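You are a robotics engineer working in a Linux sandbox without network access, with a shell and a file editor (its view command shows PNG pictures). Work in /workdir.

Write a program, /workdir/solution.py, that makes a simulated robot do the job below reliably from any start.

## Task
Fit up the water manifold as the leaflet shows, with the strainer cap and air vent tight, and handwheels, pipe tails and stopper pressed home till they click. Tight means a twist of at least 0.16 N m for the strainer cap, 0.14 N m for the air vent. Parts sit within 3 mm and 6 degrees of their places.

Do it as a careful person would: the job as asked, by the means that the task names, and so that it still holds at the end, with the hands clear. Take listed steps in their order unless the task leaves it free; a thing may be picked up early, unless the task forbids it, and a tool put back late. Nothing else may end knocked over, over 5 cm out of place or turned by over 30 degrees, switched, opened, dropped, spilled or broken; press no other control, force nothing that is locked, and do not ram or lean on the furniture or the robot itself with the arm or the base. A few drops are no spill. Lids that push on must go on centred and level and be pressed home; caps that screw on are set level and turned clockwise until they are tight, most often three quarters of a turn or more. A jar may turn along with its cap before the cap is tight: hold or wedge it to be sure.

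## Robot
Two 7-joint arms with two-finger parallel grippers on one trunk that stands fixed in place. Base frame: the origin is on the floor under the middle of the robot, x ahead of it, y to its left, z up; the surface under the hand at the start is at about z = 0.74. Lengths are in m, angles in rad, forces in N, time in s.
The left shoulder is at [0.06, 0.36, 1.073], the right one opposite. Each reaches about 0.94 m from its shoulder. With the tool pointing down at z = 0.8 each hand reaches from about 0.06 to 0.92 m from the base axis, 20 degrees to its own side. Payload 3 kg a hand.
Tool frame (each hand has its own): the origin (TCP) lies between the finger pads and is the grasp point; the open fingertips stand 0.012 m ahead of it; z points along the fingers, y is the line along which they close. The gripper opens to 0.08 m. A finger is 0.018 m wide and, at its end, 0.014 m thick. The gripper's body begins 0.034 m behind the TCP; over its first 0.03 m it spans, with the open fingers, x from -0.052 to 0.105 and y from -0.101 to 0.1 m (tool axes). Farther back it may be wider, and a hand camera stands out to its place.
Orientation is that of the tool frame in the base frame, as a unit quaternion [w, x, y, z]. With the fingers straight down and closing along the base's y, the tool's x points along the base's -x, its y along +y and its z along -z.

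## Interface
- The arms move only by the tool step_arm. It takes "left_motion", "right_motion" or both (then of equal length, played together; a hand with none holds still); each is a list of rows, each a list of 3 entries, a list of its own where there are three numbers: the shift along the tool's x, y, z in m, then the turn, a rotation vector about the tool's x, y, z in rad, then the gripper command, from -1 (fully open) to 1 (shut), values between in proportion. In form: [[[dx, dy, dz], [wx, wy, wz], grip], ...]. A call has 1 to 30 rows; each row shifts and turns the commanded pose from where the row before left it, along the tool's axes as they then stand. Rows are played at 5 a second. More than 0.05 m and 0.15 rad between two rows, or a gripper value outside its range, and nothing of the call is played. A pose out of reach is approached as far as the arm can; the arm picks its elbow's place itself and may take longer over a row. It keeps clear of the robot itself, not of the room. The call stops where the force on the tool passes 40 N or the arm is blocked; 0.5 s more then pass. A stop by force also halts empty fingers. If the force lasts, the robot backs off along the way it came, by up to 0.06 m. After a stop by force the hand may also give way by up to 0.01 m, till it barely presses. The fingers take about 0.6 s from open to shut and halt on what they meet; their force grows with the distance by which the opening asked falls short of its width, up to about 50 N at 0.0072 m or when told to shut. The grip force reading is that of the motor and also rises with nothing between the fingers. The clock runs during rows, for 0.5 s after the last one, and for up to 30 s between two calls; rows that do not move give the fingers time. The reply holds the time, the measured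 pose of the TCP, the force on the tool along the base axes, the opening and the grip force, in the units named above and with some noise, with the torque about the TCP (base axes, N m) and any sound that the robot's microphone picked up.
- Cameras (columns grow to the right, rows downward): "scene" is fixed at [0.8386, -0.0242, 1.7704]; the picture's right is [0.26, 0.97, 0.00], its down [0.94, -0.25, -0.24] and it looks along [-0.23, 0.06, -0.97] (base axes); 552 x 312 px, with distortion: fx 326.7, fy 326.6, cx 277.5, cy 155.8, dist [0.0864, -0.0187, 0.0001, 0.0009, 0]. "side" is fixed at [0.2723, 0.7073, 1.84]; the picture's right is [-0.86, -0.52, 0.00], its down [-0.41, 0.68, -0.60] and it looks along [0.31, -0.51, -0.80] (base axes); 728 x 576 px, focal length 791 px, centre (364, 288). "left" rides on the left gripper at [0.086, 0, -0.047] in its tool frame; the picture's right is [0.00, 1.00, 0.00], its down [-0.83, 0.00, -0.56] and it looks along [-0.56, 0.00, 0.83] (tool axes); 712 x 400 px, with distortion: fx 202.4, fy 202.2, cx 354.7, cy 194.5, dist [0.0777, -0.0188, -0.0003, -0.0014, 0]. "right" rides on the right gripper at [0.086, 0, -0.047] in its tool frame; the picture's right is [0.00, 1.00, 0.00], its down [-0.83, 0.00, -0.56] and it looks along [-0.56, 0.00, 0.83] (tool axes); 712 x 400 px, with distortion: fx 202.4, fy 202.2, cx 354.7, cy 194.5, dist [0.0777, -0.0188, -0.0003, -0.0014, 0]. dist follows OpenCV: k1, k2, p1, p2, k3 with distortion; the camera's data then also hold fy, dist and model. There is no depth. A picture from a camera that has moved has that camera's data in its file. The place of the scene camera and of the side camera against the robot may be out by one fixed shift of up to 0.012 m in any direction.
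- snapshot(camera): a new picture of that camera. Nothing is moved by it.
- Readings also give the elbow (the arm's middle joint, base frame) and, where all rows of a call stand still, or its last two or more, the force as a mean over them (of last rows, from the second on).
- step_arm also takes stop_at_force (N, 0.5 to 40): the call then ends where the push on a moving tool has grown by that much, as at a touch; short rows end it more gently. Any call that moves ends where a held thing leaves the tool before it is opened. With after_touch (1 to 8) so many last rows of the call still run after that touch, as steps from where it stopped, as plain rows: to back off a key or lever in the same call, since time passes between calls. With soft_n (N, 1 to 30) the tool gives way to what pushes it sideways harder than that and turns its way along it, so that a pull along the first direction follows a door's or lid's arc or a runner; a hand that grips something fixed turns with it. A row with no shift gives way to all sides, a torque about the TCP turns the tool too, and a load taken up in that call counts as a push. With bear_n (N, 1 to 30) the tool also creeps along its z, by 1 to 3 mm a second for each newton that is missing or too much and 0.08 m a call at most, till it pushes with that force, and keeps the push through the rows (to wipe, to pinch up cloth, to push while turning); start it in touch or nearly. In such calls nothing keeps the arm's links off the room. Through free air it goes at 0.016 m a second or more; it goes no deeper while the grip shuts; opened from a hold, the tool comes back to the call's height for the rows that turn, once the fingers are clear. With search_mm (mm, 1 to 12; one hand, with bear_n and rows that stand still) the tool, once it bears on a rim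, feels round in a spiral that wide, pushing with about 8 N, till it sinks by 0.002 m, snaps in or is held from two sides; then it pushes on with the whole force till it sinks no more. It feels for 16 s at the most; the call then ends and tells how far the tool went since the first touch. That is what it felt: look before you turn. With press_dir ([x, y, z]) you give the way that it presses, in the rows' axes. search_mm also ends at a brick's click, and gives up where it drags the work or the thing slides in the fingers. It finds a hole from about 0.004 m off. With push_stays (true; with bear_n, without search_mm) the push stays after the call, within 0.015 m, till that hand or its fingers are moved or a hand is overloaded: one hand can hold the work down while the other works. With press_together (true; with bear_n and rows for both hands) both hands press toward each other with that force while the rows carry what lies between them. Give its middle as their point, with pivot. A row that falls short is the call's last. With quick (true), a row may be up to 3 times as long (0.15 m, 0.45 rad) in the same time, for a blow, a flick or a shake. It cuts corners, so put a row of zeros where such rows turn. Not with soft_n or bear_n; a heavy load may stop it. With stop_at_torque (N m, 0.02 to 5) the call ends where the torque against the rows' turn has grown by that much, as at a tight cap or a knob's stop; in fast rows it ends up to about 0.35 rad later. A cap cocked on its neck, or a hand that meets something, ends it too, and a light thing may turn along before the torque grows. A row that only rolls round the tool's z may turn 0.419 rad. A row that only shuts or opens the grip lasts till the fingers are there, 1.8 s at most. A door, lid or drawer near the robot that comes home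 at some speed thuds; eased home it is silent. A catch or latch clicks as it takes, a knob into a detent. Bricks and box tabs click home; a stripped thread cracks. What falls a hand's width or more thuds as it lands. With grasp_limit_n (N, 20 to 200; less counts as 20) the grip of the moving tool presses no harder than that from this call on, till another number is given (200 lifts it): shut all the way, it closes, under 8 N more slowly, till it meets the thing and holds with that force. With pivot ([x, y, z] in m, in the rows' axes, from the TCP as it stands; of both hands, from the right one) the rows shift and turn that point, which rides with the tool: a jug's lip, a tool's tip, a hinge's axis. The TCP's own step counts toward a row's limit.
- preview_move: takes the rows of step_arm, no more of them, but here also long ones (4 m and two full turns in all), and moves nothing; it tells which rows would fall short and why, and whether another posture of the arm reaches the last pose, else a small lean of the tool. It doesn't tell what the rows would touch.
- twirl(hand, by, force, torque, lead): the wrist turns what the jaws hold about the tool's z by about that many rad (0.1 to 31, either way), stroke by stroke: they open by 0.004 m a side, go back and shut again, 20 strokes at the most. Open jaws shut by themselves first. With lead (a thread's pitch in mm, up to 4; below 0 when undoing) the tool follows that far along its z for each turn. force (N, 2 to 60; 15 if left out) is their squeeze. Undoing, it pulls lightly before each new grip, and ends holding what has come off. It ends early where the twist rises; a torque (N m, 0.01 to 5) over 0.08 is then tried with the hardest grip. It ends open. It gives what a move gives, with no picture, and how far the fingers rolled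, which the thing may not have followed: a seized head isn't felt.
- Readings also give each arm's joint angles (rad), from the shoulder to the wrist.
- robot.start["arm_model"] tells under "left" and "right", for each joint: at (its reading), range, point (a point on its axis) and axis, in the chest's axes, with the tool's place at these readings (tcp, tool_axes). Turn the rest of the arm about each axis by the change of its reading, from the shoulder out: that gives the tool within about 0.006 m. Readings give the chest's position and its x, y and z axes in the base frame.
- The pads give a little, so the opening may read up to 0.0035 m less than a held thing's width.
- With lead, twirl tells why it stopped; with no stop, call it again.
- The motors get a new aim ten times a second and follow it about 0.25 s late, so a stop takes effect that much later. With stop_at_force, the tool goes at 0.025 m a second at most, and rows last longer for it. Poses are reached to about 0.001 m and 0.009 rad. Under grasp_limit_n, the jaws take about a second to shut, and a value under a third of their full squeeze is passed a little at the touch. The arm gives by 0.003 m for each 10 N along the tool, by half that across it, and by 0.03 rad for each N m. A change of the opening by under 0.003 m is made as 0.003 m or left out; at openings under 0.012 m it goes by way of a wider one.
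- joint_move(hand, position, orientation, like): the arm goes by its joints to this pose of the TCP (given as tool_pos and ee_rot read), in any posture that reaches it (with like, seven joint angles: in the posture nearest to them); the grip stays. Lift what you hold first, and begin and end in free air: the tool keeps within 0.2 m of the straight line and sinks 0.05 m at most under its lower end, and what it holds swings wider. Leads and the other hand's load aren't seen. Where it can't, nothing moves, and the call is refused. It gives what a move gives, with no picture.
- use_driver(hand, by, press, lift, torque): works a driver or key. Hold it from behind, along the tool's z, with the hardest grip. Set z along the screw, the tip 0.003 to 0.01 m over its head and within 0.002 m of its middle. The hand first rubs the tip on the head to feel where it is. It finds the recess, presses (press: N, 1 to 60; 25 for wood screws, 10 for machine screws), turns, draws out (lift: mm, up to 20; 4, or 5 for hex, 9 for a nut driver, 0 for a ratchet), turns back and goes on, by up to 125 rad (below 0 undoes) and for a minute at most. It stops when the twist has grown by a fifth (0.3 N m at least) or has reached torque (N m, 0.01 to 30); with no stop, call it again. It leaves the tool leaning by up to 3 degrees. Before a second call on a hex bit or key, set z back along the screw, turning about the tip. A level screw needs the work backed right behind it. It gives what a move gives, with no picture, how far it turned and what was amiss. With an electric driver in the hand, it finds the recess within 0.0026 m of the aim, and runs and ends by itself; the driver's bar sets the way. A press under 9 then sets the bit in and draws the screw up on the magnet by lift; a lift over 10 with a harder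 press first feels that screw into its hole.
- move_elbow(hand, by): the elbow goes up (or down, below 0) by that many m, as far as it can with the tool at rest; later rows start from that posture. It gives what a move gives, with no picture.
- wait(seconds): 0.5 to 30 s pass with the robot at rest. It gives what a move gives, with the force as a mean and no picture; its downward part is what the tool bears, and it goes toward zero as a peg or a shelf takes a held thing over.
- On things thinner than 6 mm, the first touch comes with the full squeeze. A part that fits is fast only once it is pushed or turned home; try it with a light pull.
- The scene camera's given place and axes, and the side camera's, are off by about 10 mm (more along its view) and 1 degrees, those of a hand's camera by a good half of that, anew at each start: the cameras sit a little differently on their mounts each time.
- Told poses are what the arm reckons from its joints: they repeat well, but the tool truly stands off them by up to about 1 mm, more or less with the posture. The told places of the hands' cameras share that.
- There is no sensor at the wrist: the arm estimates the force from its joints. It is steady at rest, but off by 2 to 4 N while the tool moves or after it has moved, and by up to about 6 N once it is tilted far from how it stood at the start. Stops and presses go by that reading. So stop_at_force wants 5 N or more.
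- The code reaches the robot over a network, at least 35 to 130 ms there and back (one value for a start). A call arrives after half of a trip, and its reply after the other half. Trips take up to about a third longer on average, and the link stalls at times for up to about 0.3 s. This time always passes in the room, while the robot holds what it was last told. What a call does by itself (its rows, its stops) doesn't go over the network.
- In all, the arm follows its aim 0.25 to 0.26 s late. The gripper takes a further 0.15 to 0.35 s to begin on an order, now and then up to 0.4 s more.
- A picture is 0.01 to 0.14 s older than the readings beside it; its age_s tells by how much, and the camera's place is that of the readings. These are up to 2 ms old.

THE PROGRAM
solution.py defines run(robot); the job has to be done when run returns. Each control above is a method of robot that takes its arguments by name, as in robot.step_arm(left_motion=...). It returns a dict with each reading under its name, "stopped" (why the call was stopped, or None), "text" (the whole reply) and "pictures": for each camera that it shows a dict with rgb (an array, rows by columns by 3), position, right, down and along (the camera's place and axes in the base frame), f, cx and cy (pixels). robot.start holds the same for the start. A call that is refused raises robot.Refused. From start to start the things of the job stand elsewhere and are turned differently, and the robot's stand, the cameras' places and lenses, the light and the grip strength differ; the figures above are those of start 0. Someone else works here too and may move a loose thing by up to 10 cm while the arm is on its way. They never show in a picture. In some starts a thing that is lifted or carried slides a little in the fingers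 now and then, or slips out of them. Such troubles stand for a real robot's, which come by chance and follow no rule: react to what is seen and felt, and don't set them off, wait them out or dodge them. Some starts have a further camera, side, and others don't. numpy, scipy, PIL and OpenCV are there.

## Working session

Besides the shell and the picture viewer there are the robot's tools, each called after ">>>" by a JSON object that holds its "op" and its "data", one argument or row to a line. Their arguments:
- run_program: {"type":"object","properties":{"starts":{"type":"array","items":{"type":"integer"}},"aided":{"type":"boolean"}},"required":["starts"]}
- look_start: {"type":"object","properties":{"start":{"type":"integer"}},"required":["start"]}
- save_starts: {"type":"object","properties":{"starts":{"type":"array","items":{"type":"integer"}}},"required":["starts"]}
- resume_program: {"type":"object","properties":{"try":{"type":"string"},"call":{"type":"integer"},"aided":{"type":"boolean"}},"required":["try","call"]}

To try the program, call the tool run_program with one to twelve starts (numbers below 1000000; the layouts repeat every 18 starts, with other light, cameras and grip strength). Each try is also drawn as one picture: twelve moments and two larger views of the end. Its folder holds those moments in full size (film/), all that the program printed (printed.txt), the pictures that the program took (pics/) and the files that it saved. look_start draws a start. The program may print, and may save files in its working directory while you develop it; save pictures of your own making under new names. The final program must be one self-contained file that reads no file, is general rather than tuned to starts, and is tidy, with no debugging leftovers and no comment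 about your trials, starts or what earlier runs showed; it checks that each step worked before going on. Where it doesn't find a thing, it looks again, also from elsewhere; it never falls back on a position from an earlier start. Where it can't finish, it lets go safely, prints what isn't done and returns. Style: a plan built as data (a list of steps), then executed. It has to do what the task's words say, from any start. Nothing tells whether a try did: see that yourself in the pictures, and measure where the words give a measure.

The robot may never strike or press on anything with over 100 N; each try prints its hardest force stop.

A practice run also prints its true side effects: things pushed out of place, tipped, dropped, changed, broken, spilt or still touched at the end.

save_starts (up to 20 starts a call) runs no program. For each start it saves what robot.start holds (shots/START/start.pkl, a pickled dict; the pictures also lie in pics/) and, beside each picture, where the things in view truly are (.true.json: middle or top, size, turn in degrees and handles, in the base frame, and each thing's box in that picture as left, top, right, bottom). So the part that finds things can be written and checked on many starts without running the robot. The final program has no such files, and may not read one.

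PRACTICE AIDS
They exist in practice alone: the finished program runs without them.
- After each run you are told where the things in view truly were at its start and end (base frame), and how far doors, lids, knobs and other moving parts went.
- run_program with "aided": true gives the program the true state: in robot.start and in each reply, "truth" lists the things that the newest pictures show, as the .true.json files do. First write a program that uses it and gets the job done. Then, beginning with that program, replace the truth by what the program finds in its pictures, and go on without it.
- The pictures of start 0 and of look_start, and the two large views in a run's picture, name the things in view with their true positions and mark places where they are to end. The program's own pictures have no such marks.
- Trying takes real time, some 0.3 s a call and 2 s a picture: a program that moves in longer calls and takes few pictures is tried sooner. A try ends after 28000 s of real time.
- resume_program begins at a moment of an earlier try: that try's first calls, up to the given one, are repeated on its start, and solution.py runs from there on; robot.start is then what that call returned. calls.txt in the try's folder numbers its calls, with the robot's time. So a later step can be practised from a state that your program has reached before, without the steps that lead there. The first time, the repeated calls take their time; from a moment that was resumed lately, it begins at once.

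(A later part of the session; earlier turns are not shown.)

>>> {"op": "run_program", "data": {
  "starts": [103,104,105,106,107,108,109,110,111,112,113,114]
}}

```text
start 103: the program ran to its end; ended at 867 s after 319 calls; force stops 2, the hardest at 42 N; side effects: none; picture: runs/033_start103/film.png
truly, at the start (base frame, m): water manifold middle [0.609, -0.061, 0.776], turned 4.0 degrees; strainer middle [0.707, 0.309, 0.776], turned -86.0 degrees; strainer cap middle [0.712, 0.239, 0.763], turned -86.0 degrees; air vent middle [0.806, 0.304, 0.754], turned 91.0 degrees; handwheel middle [0.575, 0.238, 0.761], turned -24.0 degrees; pipe tail middle [0.616, -0.446, 0.798], turned -100.0 degrees; handwheel middle [0.654, 0.239, 0.761], turned 132.0 degrees; pipe tail middle [0.559, -0.304, 0.798], turned -100.0 degrees; handwheel middle [0.648, 0.074, 0.753], turned -40.0 degrees; pipe tail middle [0.638, -0.318, 0.798], turned -100.0 degrees; handwheel middle [0.628, 0.304, 0.761], turned 32.0 degrees; blanking stopper middle [0.613, -0.349, 0.759], turned -38.0 degrees; pipe board middle [0.628, -0.377, 0.752], turned -100.0 degrees; valve parts board middle [0.647, 0.24, 0.744], turned -86.0 degrees; leaflet middle [0.892, -0.059, 0.873], turned -89.0 degrees
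truly, at the end (base frame, m): water manifold middle [0.609, -0.06, 0.776], turned 4.0 degrees; strainer middle [0.487, -0.034, 0.792], turned -87.0 degrees; strainer cap middle [0.487, -0.034, 0.812], turned 167.0 degrees; air vent middle [0.732, -0.017, 0.822], turned 51.0 degrees; handwheel middle [0.539, -0.03, 0.816], turned 84.0 degrees; pipe tail middle [0.544, -0.1, 0.834], turned -103.0 degrees; handwheel middle [0.587, -0.027, 0.816], turned 130.0 degrees; pipe tail middle [0.592, -0.097, 0.834], turned -103.0 degrees; handwheel middle [0.635, -0.024, 0.816], turned -12.0 degrees; pipe tail middle [0.64, -0.093, 0.834], turned -102.0 degrees; handwheel middle [0.683, -0.02, 0.816], turned 20.0 degrees; blanking stopper middle [0.687, -0.09, 0.805], turned -51.0 degrees; orange work t-shirt middle [0.612, -0.669, 0.784], its own corners (two of the hem, then the upper outer ends) [[0.62, -0.762, 0.743], [0.594, -0.658, 0.742], [0.741, -0.749, 0.752], [0.553, -0.737, 0.741]], the middle of its top edge [0.644, -0.558, 0.745], 12% lying open; pipe board middle [0.629, -0.377, 0.752], turned -100.0 degrees; valve parts board middle [0.647, 0.24, 0.744], turned -86.0 degrees
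The manifold is fitted up.

start 104: the program ran to its end; ended at 1071 s after 404 calls; force stops 2, the hardest at 41 N; side effects: none; picture: runs/033_start104/film.png
truly, at the start (base frame, m): water manifold middle [0.628, -0.146, 0.776], turned -7.0 degrees; strainer middle [0.66, 0.216, 0.776], turned 170.0 degrees; strainer cap middle [0.709, 0.161, 0.763], turned -93.0 degrees; air vent middle [0.72, 0.352, 0.754], turned -44.0 degrees; handwheel middle [0.814, 0.035, 0.753], turned -26.0 degrees; pipe tail middle [0.664, -0.515, 0.798], turned -94.0 degrees; handwheel middle [0.66, 0.269, 0.761], turned 11.0 degrees; pipe tail middle [0.594, -0.379, 0.798], turned -94.0 degrees; handwheel middle [0.888, 0.123, 0.753], turned 171.0 degrees; pipe tail middle [0.674, -0.385, 0.798], turned -94.0 degrees; handwheel middle [0.765, 0.198, 0.761], turned 18.0 degrees; blanking stopper middle [0.714, -0.389, 0.759], turned -62.0 degrees; pipe board middle [0.67, -0.445, 0.752], turned -94.0 degrees; valve parts board middle [0.705, 0.2, 0.744], turned -90.0 degrees
truly, at the end (base frame, m): water manifold middle [0.628, -0.145, 0.776], turned -7.0 degrees; strainer middle [0.513, -0.095, 0.792], turned 168.0 degrees; strainer cap middle [0.513, -0.095, 0.812], turned -91.0 degrees; air vent middle [0.756, -0.126, 0.822], turned 65.0 degrees; handwheel middle [0.565, -0.102, 0.816], turned 172.0 degrees; pipe tail middle [0.556, -0.171, 0.834], turned -97.0 degrees; handwheel middle [0.613, -0.108, 0.816], turned 9.0 degrees; pipe tail middle [0.604, -0.177, 0.834], turned -96.0 degrees; handwheel middle [0.66, -0.114, 0.816], turned 112.0 degrees; pipe tail middle [0.651, -0.183, 0.834], turned -96.0 degrees; handwheel middle [0.708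, -0.12, 0.816], turned -45.0 degrees; blanking stopper middle [0.699, -0.19, 0.805], turned -114.0 degrees; pipe board middle [0.67, -0.445, 0.752], turned -94.0 degrees; orange work t-shirt middle [0.662, -0.718, 0.784], its own corners (two of the hem, then the upper outer ends) [[0.67, -0.812, 0.743], [0.644, -0.708, 0.742], [0.791, -0.799, 0.752], [0.603, -0.787, 0.741]], the middle of its top edge [0.694, -0.608, 0.745], 12% lying open
Setback: the fingers shut at 0 mm on the black handwheel; trying again.
The manifold is fitted up.

start 105: the program ran to its end; ended at 949 s after 339 calls; force stops 3, the hardest at 43 N; side effects: none; picture: runs/033_start105/film.png
truly, at the start (base frame, m): water manifold middle [0.621, -0.037, 0.776], turned 161.0 degrees; strainer middle [0.642, 0.311, 0.776], turned 164.0 degrees; strainer cap middle [0.77, 0.245, 0.763], turned -90.0 degrees; air vent middle [0.729, 0.357, 0.762], turned -1.0 degrees; handwheel middle [0.782, 0.184, 0.761], turned -152.0 degrees; pipe tail middle [0.688, -0.458, 0.798], turned -82.0 degrees; handwheel middle [0.635, 0.255, 0.761], turned -177.0 degrees; pipe tail middle [0.591, -0.341, 0.798], turned -82.0 degrees; handwheel middle [0.693, 0.134, 0.761], turned 180.0 degrees; pipe tail middle [0.67, -0.329, 0.798], turned -82.0 degrees; handwheel middle [0.693, 0.259, 0.761], turned 75.0 degrees; blanking stopper middle [0.616, -0.426, 0.758], turned 3.0 degrees; valve parts board middle [0.705, 0.25, 0.744], turned -90.0 degrees; pipe board middle [0.679, -0.389, 0.752], turned -82.0 degrees
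truly, at the end (base frame, m): water manifold middle [0.622, -0.037, 0.776], turned 161.0 degrees; strainer middle [0.723, -0.109, 0.792], turned -127.0 degrees; strainer cap middle [0.723, -0.109, 0.812], turned -102.0 degrees; air vent middle [0.492, -0.029, 0.822], turned 72.0 degrees; handwheel middle [0.674, -0.092, 0.816], turned -153.0 degrees; pipe tail middle [0.697, -0.026, 0.834], turned -82.0 degrees; handwheel middle [0.629, -0.076, 0.816], turned -178.0 degrees; pipe tail middle [0.652, -0.01, 0.834], turned -80.0 degrees; handwheel middle [0.584, -0.06, 0.816], turned 179.0 degrees; pipe tail middle [0.607, 0.006, 0.834], turned -80.0 degrees; handwheel middle [0.538, -0.045, 0.816], turned 72.0 degrees; blanking stopper middle [0.561, 0.021, 0.805], turned 51.0 degrees; orange work t-shirt middle [0.662, -0.669, 0.784], its own corners (two of the hem, then the upper outer ends) [[0.67, -0.762, 0.743], [0.644, -0.658, 0.742], [0.791, -0.749, 0.752], [0.603, -0.737, 0.741]], the middle of its top edge [0.694, -0.558, 0.745], 12% lying open; pipe board middle [0.679, -0.389, 0.752], turned -82.0 degrees
The manifold is fitted up.

start 106: the program ran to its end; ended at 1340 s after 505 calls; force stops 3, the hardest at 44 N; side effects: none; picture: runs/033_start106/film.png
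truly, at the start (base frame, m): water manifold middle [0.744, 0.002, 0.776], turned 92.0 degrees; strainer middle [0.745, 0.361, 0.776], turned 141.0 degrees; strainer cap middle [0.663, 0.236, 0.763], turned -63.0 degrees; air vent middle [0.714, 0.534, 0.754], turned 86.0 degrees; handwheel middle [0.592, 0.128, 0.753], turned 125.0 degrees; pipe tail middle [0.705, -0.39, 0.798], turned -90.0 degrees; handwheel middle [0.77, 0.281, 0.761], turned 21.0 degrees; pipe tail middle [0.625, -0.26, 0.798], turned -90.0 degrees; handwheel middle [0.882, 0.291, 0.753], turned 10.0 degrees; pipe tail middle [0.705, -0.26, 0.798], turned -90.0 degrees; handwheel middle [0.65, 0.306, 0.761], turned -73.0 degrees; blanking stopper middle [0.656, -0.329, 0.759], turned 52.0 degrees; valve parts board middle [0.705, 0.3, 0.744], turned -90.0 degrees; pipe board middle [0.705, -0.32, 0.752], turned -90.0 degrees
truly, at the end (base frame, m): water manifold middle [0.747, 0.001, 0.776], turned 94.0 degrees; strainer middle [0.719, -0.121, 0.792], turned 170.0 degrees; strainer cap middle [0.719, -0.121, 0.812], turned -66.0 degrees; air vent middle [0.704, 0.123, 0.822], turned 86.0 degrees; handwheel middle [0.716, -0.069, 0.816], turned 73.0 degrees; pipe tail middle [0.786, -0.065, 0.834], turned -91.0 degrees; handwheel middle [0.713, -0.021, 0.816], turned -31.0 degrees; pipe tail middle [0.783, -0.017, 0.834], turned -170.0 degrees; handwheel middle [0.71, 0.027, 0.816], turned 23.0 degrees; pipe tail middle [0.78, 0.031, 0.834], turned -110.0 degrees; handwheel middle [0.707, 0.074, 0.816], turned 94.0 degrees; blanking stopper middle [0.777, 0.079, 0.805], turned -92.0 degrees; orange work t-shirt middle [0.662, -0.619, 0.784], its own corners (two of the hem, then the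 upper outer ends) [[0.67, -0.712, 0.743], [0.644, -0.608, 0.742], [0.791, -0.699, 0.752], [0.603, -0.687, 0.741]], the middle of its top edge [0.694, -0.508, 0.745], 12% lying open; pipe board middle [0.705, -0.32, 0.752], turned -90.0 degrees; valve parts board middle [0.705, 0.3, 0.744], turned -90.0 degrees
Setback: the black handwheel is no longer between the fingers; trying again.
Setback: the black handwheel is no longer between the fingers; trying again.
The manifold is fitted up.

start 107: the program ran to its end; ended at 1609 s after 589 calls; force stops 3, the hardest at 42 N; side effects: none; picture: runs/033_start107/film.png
truly, at the start (base frame, m): water manifold middle [0.693, 0.017, 0.776], turned 172.0 degrees; strainer middle [0.82, 0.415, 0.776], turned -90.0 degrees; strainer cap middle [0.82, 0.345, 0.763], turned -90.0 degrees; air vent middle [0.559, 0.277, 0.754], turned -129.0 degrees; handwheel middle [0.943, 0.292, 0.753], turned 149.0 degrees; pipe tail middle [0.714, -0.384, 0.798], turned -90.0 degrees; handwheel middle [0.824, 0.285, 0.761], turned -58.0 degrees; pipe tail middle [0.634, -0.254, 0.798], turned -90.0 degrees; handwheel middle [0.879, 0.506, 0.753], turned -165.0 degrees; pipe tail middle [0.714, -0.254, 0.798], turned -90.0 degrees; handwheel middle [0.692, 0.316, 0.761], turned 102.0 degrees; blanking stopper middle [0.773, -0.294, 0.759], turned 57.0 degrees; pipe board middle [0.714, -0.314, 0.752], turned -90.0 degrees; valve parts board middle [0.755, 0.35, 0.744], turned -90.0 degrees; orange work t-shirt middle [0.712, -0.569, 0.784], its own corners (two of the hem, then the upper outer ends) [[0.72, -0.662, 0.743], [0.694, -0.558, 0.742], [0.841, -0.649, 0.752], [0.653, -0.637, 0.741]], the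 middle of its top edge [0.744, -0.458, 0.745], 12% lying open; leaflet middle [0.988, -0.001, 0.873], turned -89.0 degrees
truly, at the end (base frame, m): water manifold middle [0.673, 0.01, 0.776], turned 175.0 degrees; strainer middle [0.789, -0.035, 0.792], turned -158.0 degrees; strainer cap middle [0.79, -0.036, 0.812], turned -69.0 degrees; air vent middle [0.546, -0.014, 0.822], turned 28.0 degrees; handwheel middle [0.738, -0.031, 0.816], turned 67.0 degrees; pipe tail middle [0.744, 0.038, 0.834], turned -87.0 degrees; handwheel middle [0.69, -0.027, 0.816], turned 61.0 degrees; pipe tail middle [0.696, 0.043, 0.834], turned -51.0 degrees; handwheel middle [0.642, -0.022, 0.816], turned 13.0 degrees; pipe tail middle [0.649, 0.047, 0.834], turned -91.0 degrees; handwheel middle [0.594, -0.018, 0.816], turned 100.0 degrees; blanking stopper middle [0.601, 0.052, 0.805], turned -62.0 degrees; orange work t-shirt middle [0.712, -0.569, 0.784], its own corners (two of the hem, then the upper outer ends) [[0.72, -0.662, 0.743], [0.694, -0.558, 0.742], [0.841, -0.649, 0.752], [0.653, -0.637, 0.741]], the middle of its top edge [0.744, -0.458, 0.745], 12% lying open; pipe board middle [0.714, -0.314, 0.752], turned -90.0 degrees
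Setback: the yellow handwheel is no longer between the fingers; trying again.
Setback: the fingers met something on the way down to the blue handwheel; trying again.
Setback: the fingers met something on the way down to the blue handwheel; trying again.
The manifold is fitted up.

start 108: the program ran to its end; ended at 918 s after 323 calls; force stops 1, the hardest at 42 N; side effects: none; picture: runs/033_start108/film.png
truly, at the start (base frame, m): water manifold middle [0.77, -0.012, 0.776], turned 98.0 degrees; strainer middle [0.808, 0.264, 0.776], turned -117.0 degrees; strainer cap middle [0.731, 0.248, 0.763], turned -21.0 degrees; air vent middle [0.64, 0.332, 0.762], turned -91.0 degrees; handwheel middle [0.858, 0.231, 0.761], turned -133.0 degrees; pipe tail middle [0.755, -0.39, 0.798], turned -90.0 degrees; handwheel middle [0.722, 0.345, 0.761], turned 88.0 degrees; pipe tail middle [0.675, -0.26, 0.798], turned -90.0 degrees; handwheel middle [0.653, 0.381, 0.761], turned -148.0 degrees; pipe tail middle [0.755, -0.26, 0.798], turned -90.0 degrees; handwheel middle [0.823, 0.32, 0.761], turned -47.0 degrees; blanking stopper middle [0.693, -0.358, 0.758], turned 12.0 degrees; pipe board middle [0.755, -0.32, 0.752], turned -90.0 degrees; valve parts board middle [0.755, 0.315, 0.744], turned -96.0 degrees
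truly, at the end (base frame, m): water manifold middle [0.77, -0.012, 0.776], turned 98.0 degrees; strainer cap middle [0.752, -0.136, 0.812], turned -2.0 degrees; air vent middle [0.719, 0.107, 0.822], turned 112.0 degrees; handwheel middle [0.745, -0.084, 0.816], turned -154.0 degrees; pipe tail middle [0.814, -0.075, 0.834], turned -100.0 degrees; handwheel middle [0.738, -0.037, 0.816], turned 96.0 degrees; pipe tail middle [0.808, -0.027, 0.834], turned -110.0 degrees; handwheel middle [0.732, 0.011, 0.816], turned -150.0 degrees; pipe tail middle [0.801, 0.02, 0.834], turned -113.0 degrees; handwheel middle [0.725, 0.059, 0.816], turned -49.0 degrees; blanking stopper middle [0.795, 0.068, 0.805], turned -28.0 degrees; orange work t-shirt middle [0.712, -0.618, 0.784], its own corners (two of the hem, then the upper outer ends) [[0.72, -0.712, 0.743], [0.694, -0.608, 0.742], [0.841, -0.699, 0.752], [0.653, -0.687, 0.741]], the middle of its top edge [0.744, -0.508, 0.745], 12% lying open
The manifold is fitted up.

start 109: the program ran to its end; ended at 922 s after 344 calls; force stops 4, the hardest at 43 N; side effects: none; picture: runs/033_start109/film.png
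truly, at the start (base frame, m): water manifold middle [0.659, -0.146, 0.776], turned -9.0 degrees; strainer middle [0.734, 0.236, 0.776], turned -83.0 degrees; strainer cap middle [0.742, 0.166, 0.763], turned -83.0 degrees; air vent middle [0.807, 0.299, 0.754], turned 118.0 degrees; handwheel middle [0.584, -0.021, 0.753], turned 85.0 degrees; pipe tail middle [0.69, -0.498, 0.798], turned -94.0 degrees; handwheel middle [0.686, 0.218, 0.761], turned 26.0 degrees; pipe tail middle [0.62, -0.362, 0.798], turned -94.0 degrees; handwheel middle [0.739, 0.374, 0.753], turned -78.0 degrees; pipe tail middle [0.7, -0.368, 0.798], turned -94.0 degrees; handwheel middle [0.649, 0.147, 0.761], turned 102.0 degrees; blanking stopper middle [0.644, -0.466, 0.759], turned 24.0 degrees; valve parts board middle [0.677, 0.163, 0.744], turned -83.0 degrees; pipe board middle [0.695, -0.428, 0.752], turned -94.0 degrees
truly, at the end (base frame, m): water manifold middle [0.659, -0.146, 0.776], turned -9.0 degrees; strainer middle [0.546, -0.093, 0.792], turned -75.0 degrees; strainer cap middle [0.546, -0.093, 0.812], turned -79.0 degrees; air vent middle [0.788, -0.13, 0.822], turned 81.0 degrees; handwheel middle [0.598, -0.101, 0.816], turned 65.0 degrees; pipe tail middle [0.587, -0.17, 0.834], turned -95.0 degrees; handwheel middle [0.645, -0.108, 0.816], turned 23.0 degrees; pipe tail middle [0.634, -0.177, 0.834], turned -94.0 degrees; handwheel middle [0.692, -0.116, 0.816], turned -51.0 degrees; pipe tail middle [0.682, -0.185, 0.834], turned -86.0 degrees; handwheel middle [0.74, -0.123, 0.816], turned 90.0 degrees; blanking stopper middle [0.729, -0.192, 0.805], turned -69.0 degrees; pipe board middle [0.695, -0.428, 0.752], turned -94.0 degrees; orange work t-shirt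 middle [0.662, -0.719, 0.784], its own corners (two of the hem, then the upper outer ends) [[0.67, -0.812, 0.743], [0.644, -0.708, 0.742], [0.791, -0.799, 0.752], [0.603, -0.787, 0.741]], the middle of its top edge [0.694, -0.608, 0.745], 12% lying open
The manifold is fitted up.

start 110: the program ran to its end; ended at 1032 s after 399 calls; force stops 2, the hardest at 42 N; side effects: none; picture: runs/033_start110/film.png
truly, at the start (base frame, m): water manifold middle [0.567, -0.051, 0.776], turned -4.0 degrees; strainer middle [0.651, 0.263, 0.776], turned -18.0 degrees; strainer cap middle [0.709, 0.257, 0.763], turned 160.0 degrees; air vent middle [0.627, 0.134, 0.762], turned 160.0 degrees; handwheel middle [0.481, 0.1, 0.753], turned 86.0 degrees; pipe tail middle [0.664, -0.45, 0.798], turned -81.0 degrees; handwheel middle [0.641, 0.305, 0.761], turned -91.0 degrees; pipe tail middle [0.564, -0.335, 0.798], turned -81.0 degrees; handwheel middle [0.77, 0.295, 0.761], turned 143.0 degrees; pipe tail middle [0.643, -0.322, 0.798], turned -81.0 degrees; handwheel middle [0.695, 0.193, 0.761], turned -118.0 degrees; blanking stopper middle [0.612, -0.41, 0.759], turned 69.0 degrees; valve parts board middle [0.65, 0.245, 0.744], turned -91.0 degrees; pipe board middle [0.653, -0.381, 0.752], turned -81.0 degrees
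truly, at the end (base frame, m): water manifold middle [0.568, -0.051, 0.776], turned -4.0 degrees; strainer middle [0.45, -0.008, 0.792], turned -19.0 degrees; strainer cap middle [0.45, -0.008, 0.812], turned 159.0 degrees; air vent middle [0.695, -0.025, 0.822], turned 141.0 degrees; handwheel middle [0.502, -0.012, 0.816], turned 104.0 degrees; pipe tail middle [0.497, -0.082, 0.834], turned -80.0 degrees; handwheel middle [0.55, -0.015, 0.816], turned -93.0 degrees; pipe tail middle [0.545, -0.085, 0.834], turned -81.0 degrees; handwheel middle [0.598, -0.018, 0.816], turned 142.0 degrees; pipe tail middle [0.593, -0.088, 0.834], turned -82.0 degrees; handwheel middle [0.646, -0.021, 0.816], turned -120.0 degrees; blanking stopper middle [0.641, -0.091, 0.805], turned 109.0 degrees; orange work t-shirt middle [0.612, -0.669, 0.784], its own corners (two of the hem, then the upper outer ends) [[0.62, -0.762, 0.743], [0.594, -0.658, 0.742], [0.741, -0.749, 0.752], [0.553, -0.737, 0.741]], the middle of its top edge [0.644, -0.558, 0.745], 12% lying open; pipe board middle [0.653, -0.381, 0.752], turned -81.0 degrees; valve parts board middle [0.65, 0.245, 0.744], turned -91.0 degrees
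Setback: the stopper is no longer between the fingers; trying again.
Setback: the stopper is no longer between the fingers; trying again.
The manifold is fitted up.

start 111: the program ran to its end; ended at 906 s after 337 calls; force stops 2, the hardest at 45 N; side effects: none; picture: runs/033_start111/film.png
truly, at the start (base frame, m): water manifold middle [0.6, -0.013, 0.776], turned 161.0 degrees; strainer middle [0.693, 0.343, 0.776], turned -69.0 degrees; strainer cap middle [0.7, 0.28, 0.763], turned -14.0 degrees; air vent middle [0.753, 0.319, 0.762], turned 8.0 degrees; handwheel middle [0.597, 0.396, 0.761], turned -61.0 degrees; pipe tail middle [0.619, -0.407, 0.798], turned -102.0 degrees; handwheel middle [0.652, 0.359, 0.761], turned -89.0 degrees; pipe tail middle [0.568, -0.263, 0.798], turned -102.0 degrees; handwheel middle [0.867, 0.313, 0.753], turned -62.0 degrees; pipe tail middle [0.646, -0.28, 0.798], turned -102.0 degrees; handwheel middle [0.597, 0.285, 0.761], turned -34.0 degrees; blanking stopper middle [0.632, -0.32, 0.759], turned -17.0 degrees; valve parts board middle [0.663, 0.3, 0.744], turned -89.0 degrees; pipe board middle [0.634, -0.339, 0.752], turned -102.0 degrees
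truly, at the end (base frame, m): water manifold middle [0.6, -0.013, 0.776], turned 161.0 degrees; strainer middle [0.702, -0.086, 0.792], turned -71.0 degrees; strainer cap middle [0.702, -0.086, 0.812], turned -130.0 degrees; air vent middle [0.471, -0.005, 0.822], turned 122.0 degrees; handwheel middle [0.653, -0.069, 0.816], turned -62.0 degrees; pipe tail middle [0.676, -0.003, 0.834], turned -103.0 degrees; handwheel middle [0.607, -0.053, 0.816], turned -102.0 degrees; pipe tail middle [0.631, 0.013, 0.834], turned -103.0 degrees; handwheel middle [0.562, -0.037, 0.816], turned 176.0 degrees; pipe tail middle [0.585, 0.029, 0.834], turned -103.0 degrees; handwheel middle [0.517, -0.021, 0.816], turned -36.0 degrees; blanking stopper middle [0.54, 0.045, 0.805], turned -117.0 degrees; orange work t-shirt middle [0.612, -0.619, 0.784], its own corners (two of the hem, then the upper outer ends) [[0.62, -0.712, 0.743], [0.594, -0.608, 0.742], [0.741, -0.699, 0.752], [0.553, -0.687, 0.741]], the middle of its top edge [0.644, -0.508, 0.745], 12% lying open; pipe board middle [0.634, -0.339, 0.752], turned -102.0 degrees; valve parts board middle [0.663, 0.3, 0.744], turned -89.0 degrees
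The manifold is fitted up.

start 112: the program ran to its end; ended at 951 s after 331 calls; force stops 0; side effects: none; picture: runs/033_start112/film.png
truly, at the start (base frame, m): water manifold middle [0.594, -0.152, 0.776], turned -168.0 degrees; strainer middle [0.681, 0.092, 0.776], turned -57.0 degrees; strainer cap middle [0.591, 0.213, 0.763], turned 112.0 degrees; air vent middle [0.598, 0.299, 0.754], turned -103.0 degrees; handwheel middle [0.417, 0.03, 0.753], turned 117.0 degrees; pipe tail middle [0.636, -0.548, 0.798], turned -96.0 degrees; handwheel middle [0.646, 0.21, 0.761], turned -86.0 degrees; pipe tail middle [0.57, -0.41, 0.798], turned -96.0 degrees; handwheel middle [0.627, 0.033, 0.761], turned 45.0 degrees; pipe tail middle [0.649, -0.419, 0.798], turned -96.0 degrees; handwheel middle [0.6, 0.108, 0.761], turned 118.0 degrees; blanking stopper middle [0.612, -0.498, 0.759], turned -18.0 degrees; valve parts board middle [0.659, 0.15, 0.744], turned -86.0 degrees; pipe board middle [0.643, -0.478, 0.752], turned -96.0 degrees
truly, at the end (base frame, m): water manifold middle [0.593, -0.15, 0.776], turned -169.0 degrees; strainer middle [0.717, -0.162, 0.792], turned -60.0 degrees; strainer cap middle [0.717, -0.163, 0.812], turned 112.0 degrees; air vent middle [0.477, -0.208, 0.822], turned -89.0 degrees; handwheel middle [0.666, -0.172, 0.816], turned 86.0 degrees; pipe tail middle [0.653, -0.103, 0.834], turned -103.0 degrees; handwheel middle [0.619, -0.181, 0.816], turned 12.0 degrees; pipe tail middle [0.606, -0.112, 0.834], turned -98.0 degrees; handwheel middle [0.572, -0.19, 0.816], turned 44.0 degrees; pipe tail middle [0.559, -0.121, 0.834], turned 61.0 degrees; handwheel middle [0.525, -0.199, 0.816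], turned 117.0 degrees; blanking stopper middle [0.512, -0.13, 0.805], turned -23.0 degrees; pipe board middle [0.643, -0.478, 0.752], turned -96.0 degrees; orange work t-shirt middle [0.612, -0.768, 0.784], its own corners (two of the hem, then the upper outer ends) [[0.62, -0.862, 0.743], [0.594, -0.758, 0.742], [0.741, -0.849, 0.752], [0.553, -0.837, 0.741]], the middle of its top edge [0.644, -0.658, 0.745], 12% lying open
The manifold is fitted up.

start 113: the program ran to its end; ended at 843 s after 307 calls; force stops 2, the hardest at 43 N; side effects: none; picture: runs/033_start113/film.png
truly, at the start (base frame, m): water manifold middle [0.597, -0.178, 0.776], turned 166.0 degrees; strainer middle [0.683, 0.14, 0.776], turned -53.0 degrees; strainer cap middle [0.601, 0.087, 0.763], turned -169.0 degrees; air vent middle [0.802, 0.139, 0.756], turned -18.0 degrees; handwheel middle [0.565, 0.27, 0.753], turned 75.0 degrees; pipe tail middle [0.622, -0.546, 0.798], turned -94.0 degrees; handwheel middle [0.591, 0.166, 0.761], turned -93.0 degrees; pipe tail middle [0.552, -0.41, 0.798], turned -94.0 degrees; handwheel middle [0.466, -0.011, 0.753], turned 40.0 degrees; pipe tail middle [0.632, -0.416, 0.798], turned -94.0 degrees; handwheel middle [0.664, 0.084, 0.761], turned -140.0 degrees; blanking stopper middle [0.673, -0.459, 0.759], turned 132.0 degrees; pipe board middle [0.627, -0.476, 0.752], turned -94.0 degrees; leaflet middle [0.9, -0.166, 0.873], turned -91.0 degrees; valve parts board middle [0.659, 0.099, 0.744], turned -89.0 degrees
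truly, at the end (base frame, m): water manifold middle [0.598, -0.178, 0.776], turned 166.0 degrees; strainer middle [0.705, -0.242, 0.792], turned -15.0 degrees; strainer cap middle [0.705, -0.242, 0.812], turned -175.0 degrees; air vent middle [0.468, -0.181, 0.822], turned 90.0 degrees; handwheel middle [0.655, -0.229, 0.816], turned 173.0 degrees; pipe tail middle [0.672, -0.161, 0.834], turned -98.0 degrees; handwheel middle [0.608, -0.217, 0.816], turned -95.0 degrees; pipe tail middle [0.626, -0.149, 0.834], turned -97.0 degrees; handwheel middle [0.562, -0.205, 0.816], turned 8.0 degrees; pipe tail middle [0.579, -0.137, 0.834], turned -96.0 degrees; handwheel middle [0.515, -0.193, 0.816], turned -142.0 degrees; blanking stopper middle [0.533, -0.125, 0.805], turned -70.0 degrees; pipe board middle [0.627, -0.476, 0.752], turned -94.0 degrees; orange work t-shirt middle [0.612, -0.769, 0.784], its own corners (two of the hem, then the upper outer ends) [[0.62, -0.862, 0.743], [0.594, -0.758, 0.742], [0.741, -0.849, 0.752], [0.553, -0.837, 0.741]], the middle of its top edge [0.644, -0.658, 0.745], 12% lying open
The manifold is fitted up.

start 114: the program ran to its end; ended at 912 s after 352 calls; force stops 3, the hardest at 41 N; side effects: none; picture: runs/033_start114/film.png
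truly, at the start (base frame, m): water manifold middle [0.623, -0.066, 0.776], turned -90.0 degrees; strainer middle [0.664, 0.319, 0.776], turned -31.0 degrees; strainer cap middle [0.763, 0.245, 0.763], turned -144.0 degrees; air vent middle [0.824, 0.19, 0.762], turned 98.0 degrees; handwheel middle [0.822, 0.439, 0.753], turned -42.0 degrees; pipe tail middle [0.681, -0.479, 0.798], turned -82.0 degrees; handwheel middle [0.753, 0.319, 0.761], turned -125.0 degrees; pipe tail middle [0.582, -0.363, 0.798], turned -82.0 degrees; handwheel middle [0.567, 0.235, 0.753], turned 2.0 degrees; pipe tail middle [0.662, -0.351, 0.798], turned -82.0 degrees; handwheel middle [0.656, 0.274, 0.761], turned -103.0 degrees; blanking stopper middle [0.722, -0.411, 0.759], turned -169.0 degrees; valve parts board middle [0.714, 0.265, 0.744], turned -93.0 degrees; pipe board middle [0.67, -0.41, 0.752], turned -82.0 degrees; leaflet middle [0.967, -0.121, 0.873], turned -91.0 degrees
truly, at the end (base frame, m): water manifold middle [0.623, -0.067, 0.776], turned -91.0 degrees; strainer middle [0.659, 0.053, 0.792], turned -34.0 degrees; strainer cap middle [0.659, 0.053, 0.812], turned -140.0 degrees; air vent middle [0.656, -0.192, 0.822], turned 130.0 degrees; handwheel middle [0.658, 0.001, 0.816], turned -67.0 degrees; pipe tail middle [0.588, 0.002, 0.834], turned -81.0 degrees; handwheel middle [0.658, -0.047, 0.816], turned -176.0 degrees; pipe tail middle [0.588, -0.046, 0.834], turned -42.0 degrees; handwheel middle [0.657, -0.095, 0.816], turned 50.0 degrees; pipe tail middle [0.587, -0.094, 0.834], turned -120.0 degrees; handwheel middle [0.657, -0.143, 0.816], turned -78.0 degrees; blanking stopper middle [0.587, -0.142, 0.805], turned -153.0 degrees; orange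 work t-shirt middle [0.662, -0.669, 0.784], its own corners (two of the hem, then the upper outer ends) [[0.67, -0.762, 0.743], [0.644, -0.658, 0.742], [0.791, -0.749, 0.752], [0.603, -0.737, 0.741]], the middle of its top edge [0.694, -0.558, 0.745], 12% lying open; pipe board middle [0.671, -0.41, 0.752], turned -82.0 degrees
The manifold is fitted up.
```

```bash
cd /workdir; cat build.sh; ls; ls runs 2>/dev/null | tail -5; wc -l src/*.py; diff -r src tmp/src_033 && echo same
```

```text
cd /workdir; cat src/*.py > solution.py; [ "$1" = final ] || cat dev/hooks.py >> solution.py; python -c "import ast;ast.parse(open('solution.py').read())" && wc -l solution.py
build.sh
dev
pics
runs
shots
solution.py
src
start0
tmp
033_start110
033_start111
033_start112
033_start113
033_start114
   60 src/a_geom.py
  257 src/b_view.py
  223 src/c_shapes.py
  293 src/d_things.py
  161 src/e_scene.py
  208 src/f_arm.py
  742 src/g_job.py
 1944 total
same
```

```bash
cd /workdir; cat dev/lg.sh; W=220 bash dev/lg.sh 33 107 "= blue handwheel" 60
```

```text
# usage: lg.sh run start [from-pattern] [lines]
f=$(ls -d /workdir/runs/$(printf %03d $1)_start$2)/log.txt
sed -n "/${3:-.}/,\$p" $f | grep -v "{} .*\['stops so far[^']*'\]$" | sed "s/'stops so far[^']*',\? \?//" | uniq | sed -e 's/step_arm //; s/stop_at_force/saf/; s/ \+/ /g; s/stopped in row/row/; s/ (left hand)//; s/ (right hand)//; s/measure_manifold/mm/; s/ off \[.*//; s/ z\[0. 0. 1.\]//; s/| vs truth/T/' | cut -c1-${W:-170} | head -${4:-60}
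[336|973] fit ==================== blue handwheel
[340|991] confirm -> w73 True [941.77 291.97 739.89] 
[340|991] take left blue handwheel [941.8 292. 765.9] yaw 180 tilt 40.0 cost 7.5 w 32/48
[343|1001] . left {'saf': 9} [943.3 291.1 778. ] F [-0.6, 0.5, 0.8] o 0.0478 ['row 1 FORCE']
Setback: the fingers met something on the way down to the blue handwheel; trying again.
[345|1003] survey 
[380|1073] survey -> manifold [673.33 10.26 740. ] stopper [775.0, -294.0, 759.0]; blue handwheel [941.0, 292.0, 754.0]; blue pipe tail [715.0, -384.0, 798.0]; green pipe tail [634.0, -254.0, 798.0]; yellow pipe tail [71
[380|1073] fit ==================== blue handwheel
[386|1109] confirm -> w88 True [942.17 291.92 739.91] 
[386|1109] take left blue handwheel [942.2 291.9 765.9] yaw 180 tilt 40.0 cost 7.4 w 32/48
[389|1120] . left {'saf': 9} [943.8 290.6 773.8] F [-0.9, -0.3, 0.0] o 0.0478 ['row 1 FORCE']
Setback: the fingers met something on the way down to the blue handwheel; trying again.
[391|1122] survey 
[425|1187] survey -> manifold [673.39 10.12 740. ] stopper [774.0, -294.0, 759.0]; blue handwheel [942.0, 292.0, 754.0]; blue pipe tail [714.0, -384.0, 798.0]; green pipe tail [634.0, -254.0, 798.0]; yellow pipe tail [71
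[425|1187] fit ==================== blue handwheel
[431|1224] confirm -> w103 True [942.17 291.79 739.93] 
[431|1224] take left blue handwheel [942.2 291.8 765.9] yaw 180 tilt 40.0 cost 7.3 w 32/48
[434|1234] . left {'saf': 9} [942.3 292. 765.2] F [0.2, 0.7, 1.9] o 0.0478 []
[436|1237] put_down left for right
[439|1251] check_hold -> w104 ok hold [-16.39 0. 20.22] z[ 0.64 -0. -0.77] 
[440|1255] . left {'saf': 5} [576.8 167.5 765.5] F [0.4, 0.9, 2.6] o 0.0306 ['row 13 FORCE']
[442|1258] put_down -> [575.3 168.8 825.7] yaw 100 tilt 39.8
[447|1274] confirm -> w105 True [577.44 167.38 739.9 ] z[-0. 0. 1.] 
[447|1274] take right blue handwheel [577.4 167.4 762.9] yaw -20 tilt 0.1 cost 0.7 w 32/48
[450|1284] . right {'saf': 9} [576.3 166.7 762.8] F [-0.1, -1.7, 0.4] o 0.0478 []
[454|1291] check_hold -> w106 ok hold [ 0.04 -0. 22.82] z[-0. 0. -1.] 
[454|1291] mm -> w106 0.70 [674.05 10.39] yaw 174.73
[455|1294] . right {'saf': 6} [738. -31.3 842.2] F [0.6, -1.1, 0.8] o 0.0308 []
[456|1295] . right {'saf': 6} [738.1 -31.4 837.4] F [0.0, -1.4, 0.2] o 0.0308 []
[457|1297] . right {'saf': 6} [738. -31.1 826.3] F [-0.3, -0.9, 1.0] o 0.0308 ['row 6 FORCE']
[457|1297] depth -> 9.2 lateral [0.09 0.53] [738.6 -30. 826.1] yaw -22 tilt 0.4
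[458|1299] . right {'saf': 25} [738. -31. 826.2] F [-0.9, -1.2, 2.1] o 0.0308 ['row 8 FORCE']
[458|1299] depth -> 9.3 lateral [0.1 0.67] [738.6 -29.9 826. ] yaw -22 tilt 0.3
[459|1302] . right {'saf': 38} [737.7 -31.5 824.9] F [-4.1, -3.2, 3.3] o 0.0308 ['heard: snap', 'row 11 FORCE']
[463|1306] mm -> w107 0.70 [674.1 10.18] yaw 174.71
[463|1306] see_in_seat -> w107 rise -0.2 
[463|1306] fit ==================== blue pipe tail
[466|1314] confirm -> w108 True [ 715.78 -382.01 747.9 ] 
[466|1314] take right blue pipe tail [ 715.8 -382. 827.9] yaw 60 tilt 10.0 cost 1.2 w 15/31
[469|1321] . right {'saf': 9} [ 715.2 -382.7 827.3] F [-0.6, -0.4, 1.1] o 0.0314 []
[473|1328] check_hold -> w109 ok hold [14.2 0.02 79.58] z[-0.18 -0. -0.98] 
[473|1328] mm -> w109 0.75 [674.48 9.57] yaw 174.88
[474|1330] . right {'saf': 6} [745. 37.8 892.5] F [-0.3, -2.2, 0.1] o 0.0148 []
[475|1332] . right {'saf': 6} [744.3 37.5 887.1] F [-0.7, -2.1, 1.1] o 0.0148 []
[476|1333] . right {'saf': 6} [744.9 38.2 881.6] F [-0.7, -1.8, 0.5] o 0.0148 ['row 4 FORCE']
[476|1333] depth -> 3.8 lateral [0.51 0.94] [745.5 39.1 881.6] yaw 59 tilt 10.3
[477|1351] . right {'bear_n': 8, 'search_mm': 3} [745. 38.7 864.3] F [4.0, 1.3, 6.9] o 0.0146 ['the right tool went since the first touch: [-0.0002, 0.0008, -0.0005]']
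[477|1351] depth -> 21.1 lateral [1.45 1.92] [745.6 39.6 864.3] yaw 59 tilt 10.9
[478|1353] . right {'saf': 6} [744.7 38.7 864.5] F [1.1, 0.8, 1.2] o 0.0146 ['row 3 FORCE']
[478|1353] depth -> 20.9 lateral [0.77 1.91] [745.3 39.6 864.5] yaw 58 tilt 10.8
[479|1355] . right {'saf': 25} [745.1 39.2 864.4] F [-1.4, -1.4, 3.6] o 0.0146 ['row 11 FORCE']
[479|1355] depth -> 21.0 lateral [1.53 1.82] [745.7 40.1 864.4] yaw 59 tilt 10.6
[480|1359] . right {'saf': 38} [747.2 40.9 863. ] F [-4.7, -2.7, 5.7] o 0.0146 ['heard: snap', 'row 16: the force on the tool passed its limit at 42 N (the readings are from after the stop); the commanded pose is now the
[484|1364] mm -> w110 0.74 [674.42 9.61] yaw 174.81
[488|1373] mm -> w112 0.69 [674.59 9.97] yaw 174.75
[488|1373] see_in_seat -> w112 rise -1.5 
[488|1373] fit ==================== green pipe tail
[491|1380] confirm -> w113 True [ 634.32 -248.97 748.04] 
[491|1380] take right green pipe tail [ 634.3 -249. 828. ] yaw 90 tilt 0.0 cost 1.0 w 15/31
[494|1388] . right {'saf': 9} [ 634.5 -250.1 828.1] F [-1.3, -0.4, 2.0] o 0.0306 []
```

```bash
cd /workdir; grep -n "def \|^class " src/g_job.py; grep -n "met something" src/g_job.py; ls runs/033_start107 | head -20; grep -n "" runs/033_start107/calls.txt | sed -n '338,346p;384,392p;429,436p' | cut -c1-260
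```

```text
6:class Step:
20:def leaflet_plan():
51:class Grip:
59:def cheapest(options):
63:def pinch(shape, hold):
75:def tilt_of(axis):
79:def heading(axis):
83:class Planner:
86:    def __init__(self, scene, arms):
89:    def headroom(self, tool, opening):
94:    def grip(arm, tool, width, obstacles):
111:    def grips(self, part, heights, pitches, yaws=YAWS, shallow=0.0, obstacles=None):
130:    def placing(self, arm, part, hold, width, target):
137:    def seat(self, step):
140:    def fitting_grip(self, part, step):
153:    def fitting_cost(self, arm, part, step):
162:    def giving_grip(self, part):
169:    def plain_grip(self, part, obstacles=None):
184:    def skew_grips(self, part, obstacles):
195:    def any_grip(self, part):
204:    def bearing(self, contact, stroke, obstacles):
213:    def drag(self, part):
233:    def within_grasp(self, part):
237:    def resting(self, arm, next_arm):
269:    def handing(self, giver, taker):
295:    def route(self, arm, end, obstacles):
315:class Fitter:
316:    def __init__(self, robot):
324:    def other(self, arm):
330:    def station(arm, x, y, z, yaw, pitch):
333:    def travel(self, arm, end):
345:    def park(self, arm):
351:    def alone(self, arm):
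356:    def tour(self, stations):
366:    def start(self):
373:    def survey(self, views=None):
381:    def circle_round(self, arm, point, count):
394:    def confirm(self, arm, part):
413:    def check_hold(arm, view):
425:    def measure_manifold(self, arm, view):
445:    def take(self, grip, part):
463:    def drag(self, part):
479:    def put_down(self, arm, next_arm):
494:    def aligned(arm, target):
500:    def hand_over(self, giver):
519:    def fetch(self, step):
554:    def depth(self, arm, step):
557:    def insert(self, arm, step):
585:    def regrip(self, step):
600:    def press_home(self, arm, step):
614:    def screw_tight(self, arm, step):
627:    def draw_near(self, step):
660:    def see_in_seat(self, arm, step):
674:    def fit(self, step):
693:    def work_through(self, steps):
709:    def let_go(self):
724:    def stand_back(self):
730:def run(robot):
451:            raise Trouble(f"the fingers met something on the way down to the {part.name}")
calls.txt
film
film.png
joints.txt
log.txt
pics
printed.txt
solution.py
w000.pkl
w001.pkl
w002.pkl
w003.pkl
w004.pkl
w005.pkl
w006.pkl
w007.pkl
w008.pkl
w009.pkl
w010.pkl
w011.pkl
338:338 988.2 s step_arm
339:339 990.8 s step_arm
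340:340 990.9 s snapshot
341:341 998.3 s step_arm
342:342 999.4 s step_arm
343:343 1001.1 s step_arm
344:344 1002.1 s step_arm
345:345 1003.3 s step_arm
346:346 1004.5 s step_arm
384:384 1107.8 s step_arm
385:385 1108.8 s step_arm
386:386 1108.9 s snapshot
387:387 1116.6 s step_arm
388:388 1117.8 s step_arm
389:389 1119.6 s step_arm
390:390 1120.9 s step_arm
391:391 1122.3 s step_arm
392:392 1123.4 s step_arm
429:429 1222.7 s step_arm
430:430 1223.6 s step_arm
431:431 1223.7 s snapshot
432:432 1231.2 s step_arm
433:433 1232.3 s step_arm
434:434 1234.3 s step_arm
435:435 1236.0 s step_arm
436:436 1237.3 s step_arm
```

```bash
cd /workdir; sed -n 1,135p src/g_job.py
```

```text
# ---------------------------------------------------------------- the plan

@dataclass(frozen=True)
class Step:
    """Fit a part to a seat, whose mouth is given in the manifold's axes.

    means: "lower", "screw" or "press". entered, home: how far its foot lies under the mouth
    once it has found the seat, and at the end. twist: what counts as tight.
    """
    part: str
    mouth: np.ndarray
    means: str
    entered: float
    home: float
    twist: float = 0.0


def leaflet_plan():
    """The leaflet's pictures in their order; within a picture the order of the steps is free."""
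    colours = ("blue", "green", "yellow", "black")
    plugs = [f"{colour} pipe tail" for colour in colours[:3]] + ["stopper"]
    return [
        [Step("strainer", POT, "lower", 40 * MM, 40 * MM)],
        [Step("strainer cap", POT, "screw", 3 * MM, 8 * MM, twist=0.16), Step("air vent", STUD, "screw", 4 * MM, 10 * MM, twist=0.14)],
        [Step(f"{colour} handwheel", spindle, "press", 9 * MM, 10.5 * MM) for colour, spindle in zip(colours, SPINDLES)],
        [Step(plugs[k], OUTLETS[k], "press", 19 * MM, 20.5 * MM) for k in (0, 1, 3, 2)],
    ]


# Where the left hand looks from (x, y, z, yaw, pitch); the right hand mirrors them.
SURVEY = [(0.55, 0.42, 0.95, 0, -30), (0.70, 0.42, 0.95, 0, -5), (0.68, 0.32, 0.95, 70, -20), (0.68, 0.22, 0.95, -80, -15),
          (0.68, 0.06, 0.95, 0, 0), (0.55, 0.10, 0.95, -40, -25), (0.55, 0.20, 0.93, 60, 10)]
SECOND_SURVEY = [(0.50, 0.30, 0.95, -70, -20), (0.78, 0.40, 0.96, -20, 0), (0.72, 0.45, 0.95, 90, -10), (0.72, 0.15, 0.96, -140, -10),
                 (0.60, 0.0, 0.95, 30, -15)]
PARK = (0.45, 0.50, 1.05, 0, 0)
HOVER = 0.06
SLIDE = 0.016
ROLL = 0.014
YAWS = range(0, 360, 10)
EASY = 4
SEATED = 3.5 * MM
OVER_SPINDLES = TABLE + SPINDLES[0][2] + 14 * MM
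SETBACKS = 6


# ---------------------------------------------------------------- choosing grips

@dataclass
class Grip:
    cost: float
    arm: Arm
    tool: Pose
    width: float
    opening: float


def cheapest(options):
    return min((option for option in options if option.cost < math.inf), key=lambda option: option.cost, default=None)


def pinch(shape, hold):
    """The width at which the pads meet a part that sits so in the tool, or None if they would meet it badly."""
    if abs(hold.axis[1]) > 0.9:
        return shape.length
    heights = np.arange(0.5 * MM, shape.length, MM)
    local = hold @ (heights[:, None] * UP)
    radii = shape.radii(heights)[(abs(local[:, 0]) < 9 * MM) & (local[:, 2] > -8 * MM) & (local[:, 2] < 11 * MM)]
    if np.sum(radii > radii.max(initial=0) - 0.6 * MM) < 6:
        return None
    return 2 * radii.max() if gap(hand_boxes(2 * radii.max() + 2 * MM), hold @ shape.skin - 1.2 * MM * UP) > -0.6 * MM else None


def tilt_of(axis):
    return math.degrees(math.acos(np.clip(axis[2], -1, 1)))


def heading(axis):
    return math.degrees(math.atan2(axis[1], axis[0]))


class Planner:
    """Works out where the tools can go, given what is known about the table."""

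    def __init__(self, scene, arms):
        self.scene, self.arms = scene, arms

    def headroom(self, tool, opening):
        corners = tool @ box_points(hand_boxes(opening))
        return np.min(corners[:, 2] - self.scene.ground(corners, 4 * MM))

    @staticmethod
    def grip(arm, tool, width, obstacles):
        """The arm's grip of this width at this pose, with the opening that suits the room there; it costs more the harder it is."""
        strain = arm.strain(tool) + arm.strain(tool.shifted(HOVER * UP)) / 4
        strain += 0.1 * angle_between(arm.pose, tool) + 0.3 * np.linalg.norm(arm.pose.place - tool.place)
        best = Grip(math.inf, arm, tool, width, width)
        if strain == math.inf or not arm.wrist_clears(tool, obstacles):
            return best
        local = tool.inverse() @ obstacles
        for spare in (8 * MM, 5 * MM, 3 * MM):
            opening = min(0.08, width + 2 * spare)
            clear = min(gap(hand_boxes(opening), local), gap(hand_boxes(width), local))
            if clear > MM:
                best = cheapest([best, Grip(strain + 2 * MM / min(clear, spare) + MM / clear, arm, tool, width, opening)])
            if clear > 8 * MM:
                break
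        return best

    def grips(self, part, heights, pitches, yaws=YAWS, shallow=0.0, obstacles=None):
        """Grips whose fingers close across the part at these heights."""
        obstacles = self.scene.obstacles(part) if obstacles is None else obstacles
        obstacles = obstacles[np.linalg.norm(obstacles - part.middle(), axis=1) < 0.38]
        for height, pitch in itertools.product(heights, pitches):
            point, width = part.pose @ (UP * height), None
            for yaw in yaws:
                axes = tool_axes(yaw, pitch)
                if not lying(part.pose):
                    axes = turn(np.cross(UP, part.pose.axis * np.sign(part.pose.axis[2]))) @ axes
                back = max(shallow, (1.5 * MM - self.headroom(Pose(point, axes), 2 * part.shape.radius + 0.01)) / -axes[2, 2])
                tool = Pose(point - back * axes[:, 2], axes)
                if width is None or back > shallow:
                    width = pinch(part.shape, tool.inverse() @ part.pose)
                for arm in self.arms if width and back < 9 * MM else ():
                    grip = self.grip(arm, tool, width, obstacles)
                    if grip.cost < math.inf:
                        yield replace(grip, cost=grip.cost + abs(pitch) / 20 + back / (6 * MM))

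    def placing(self, arm, part, hold, width, target):
        """The best grip for putting the part, held so, at the upright target."""
        obstacles = self.scene.obstacles(part)
        obstacles = obstacles[np.linalg.norm(obstacles - target.place, axis=1) < 0.38]
        tools = [target @ Pose(np.zeros(3), turn(UP * angle)) @ hold.inverse() for angle in np.radians(YAWS)]
        return cheapest(self.grip(arm, tool, width, obstacles) for tool in tools if self.headroom(tool, width + 0.01) > 0.5 * MM)
```

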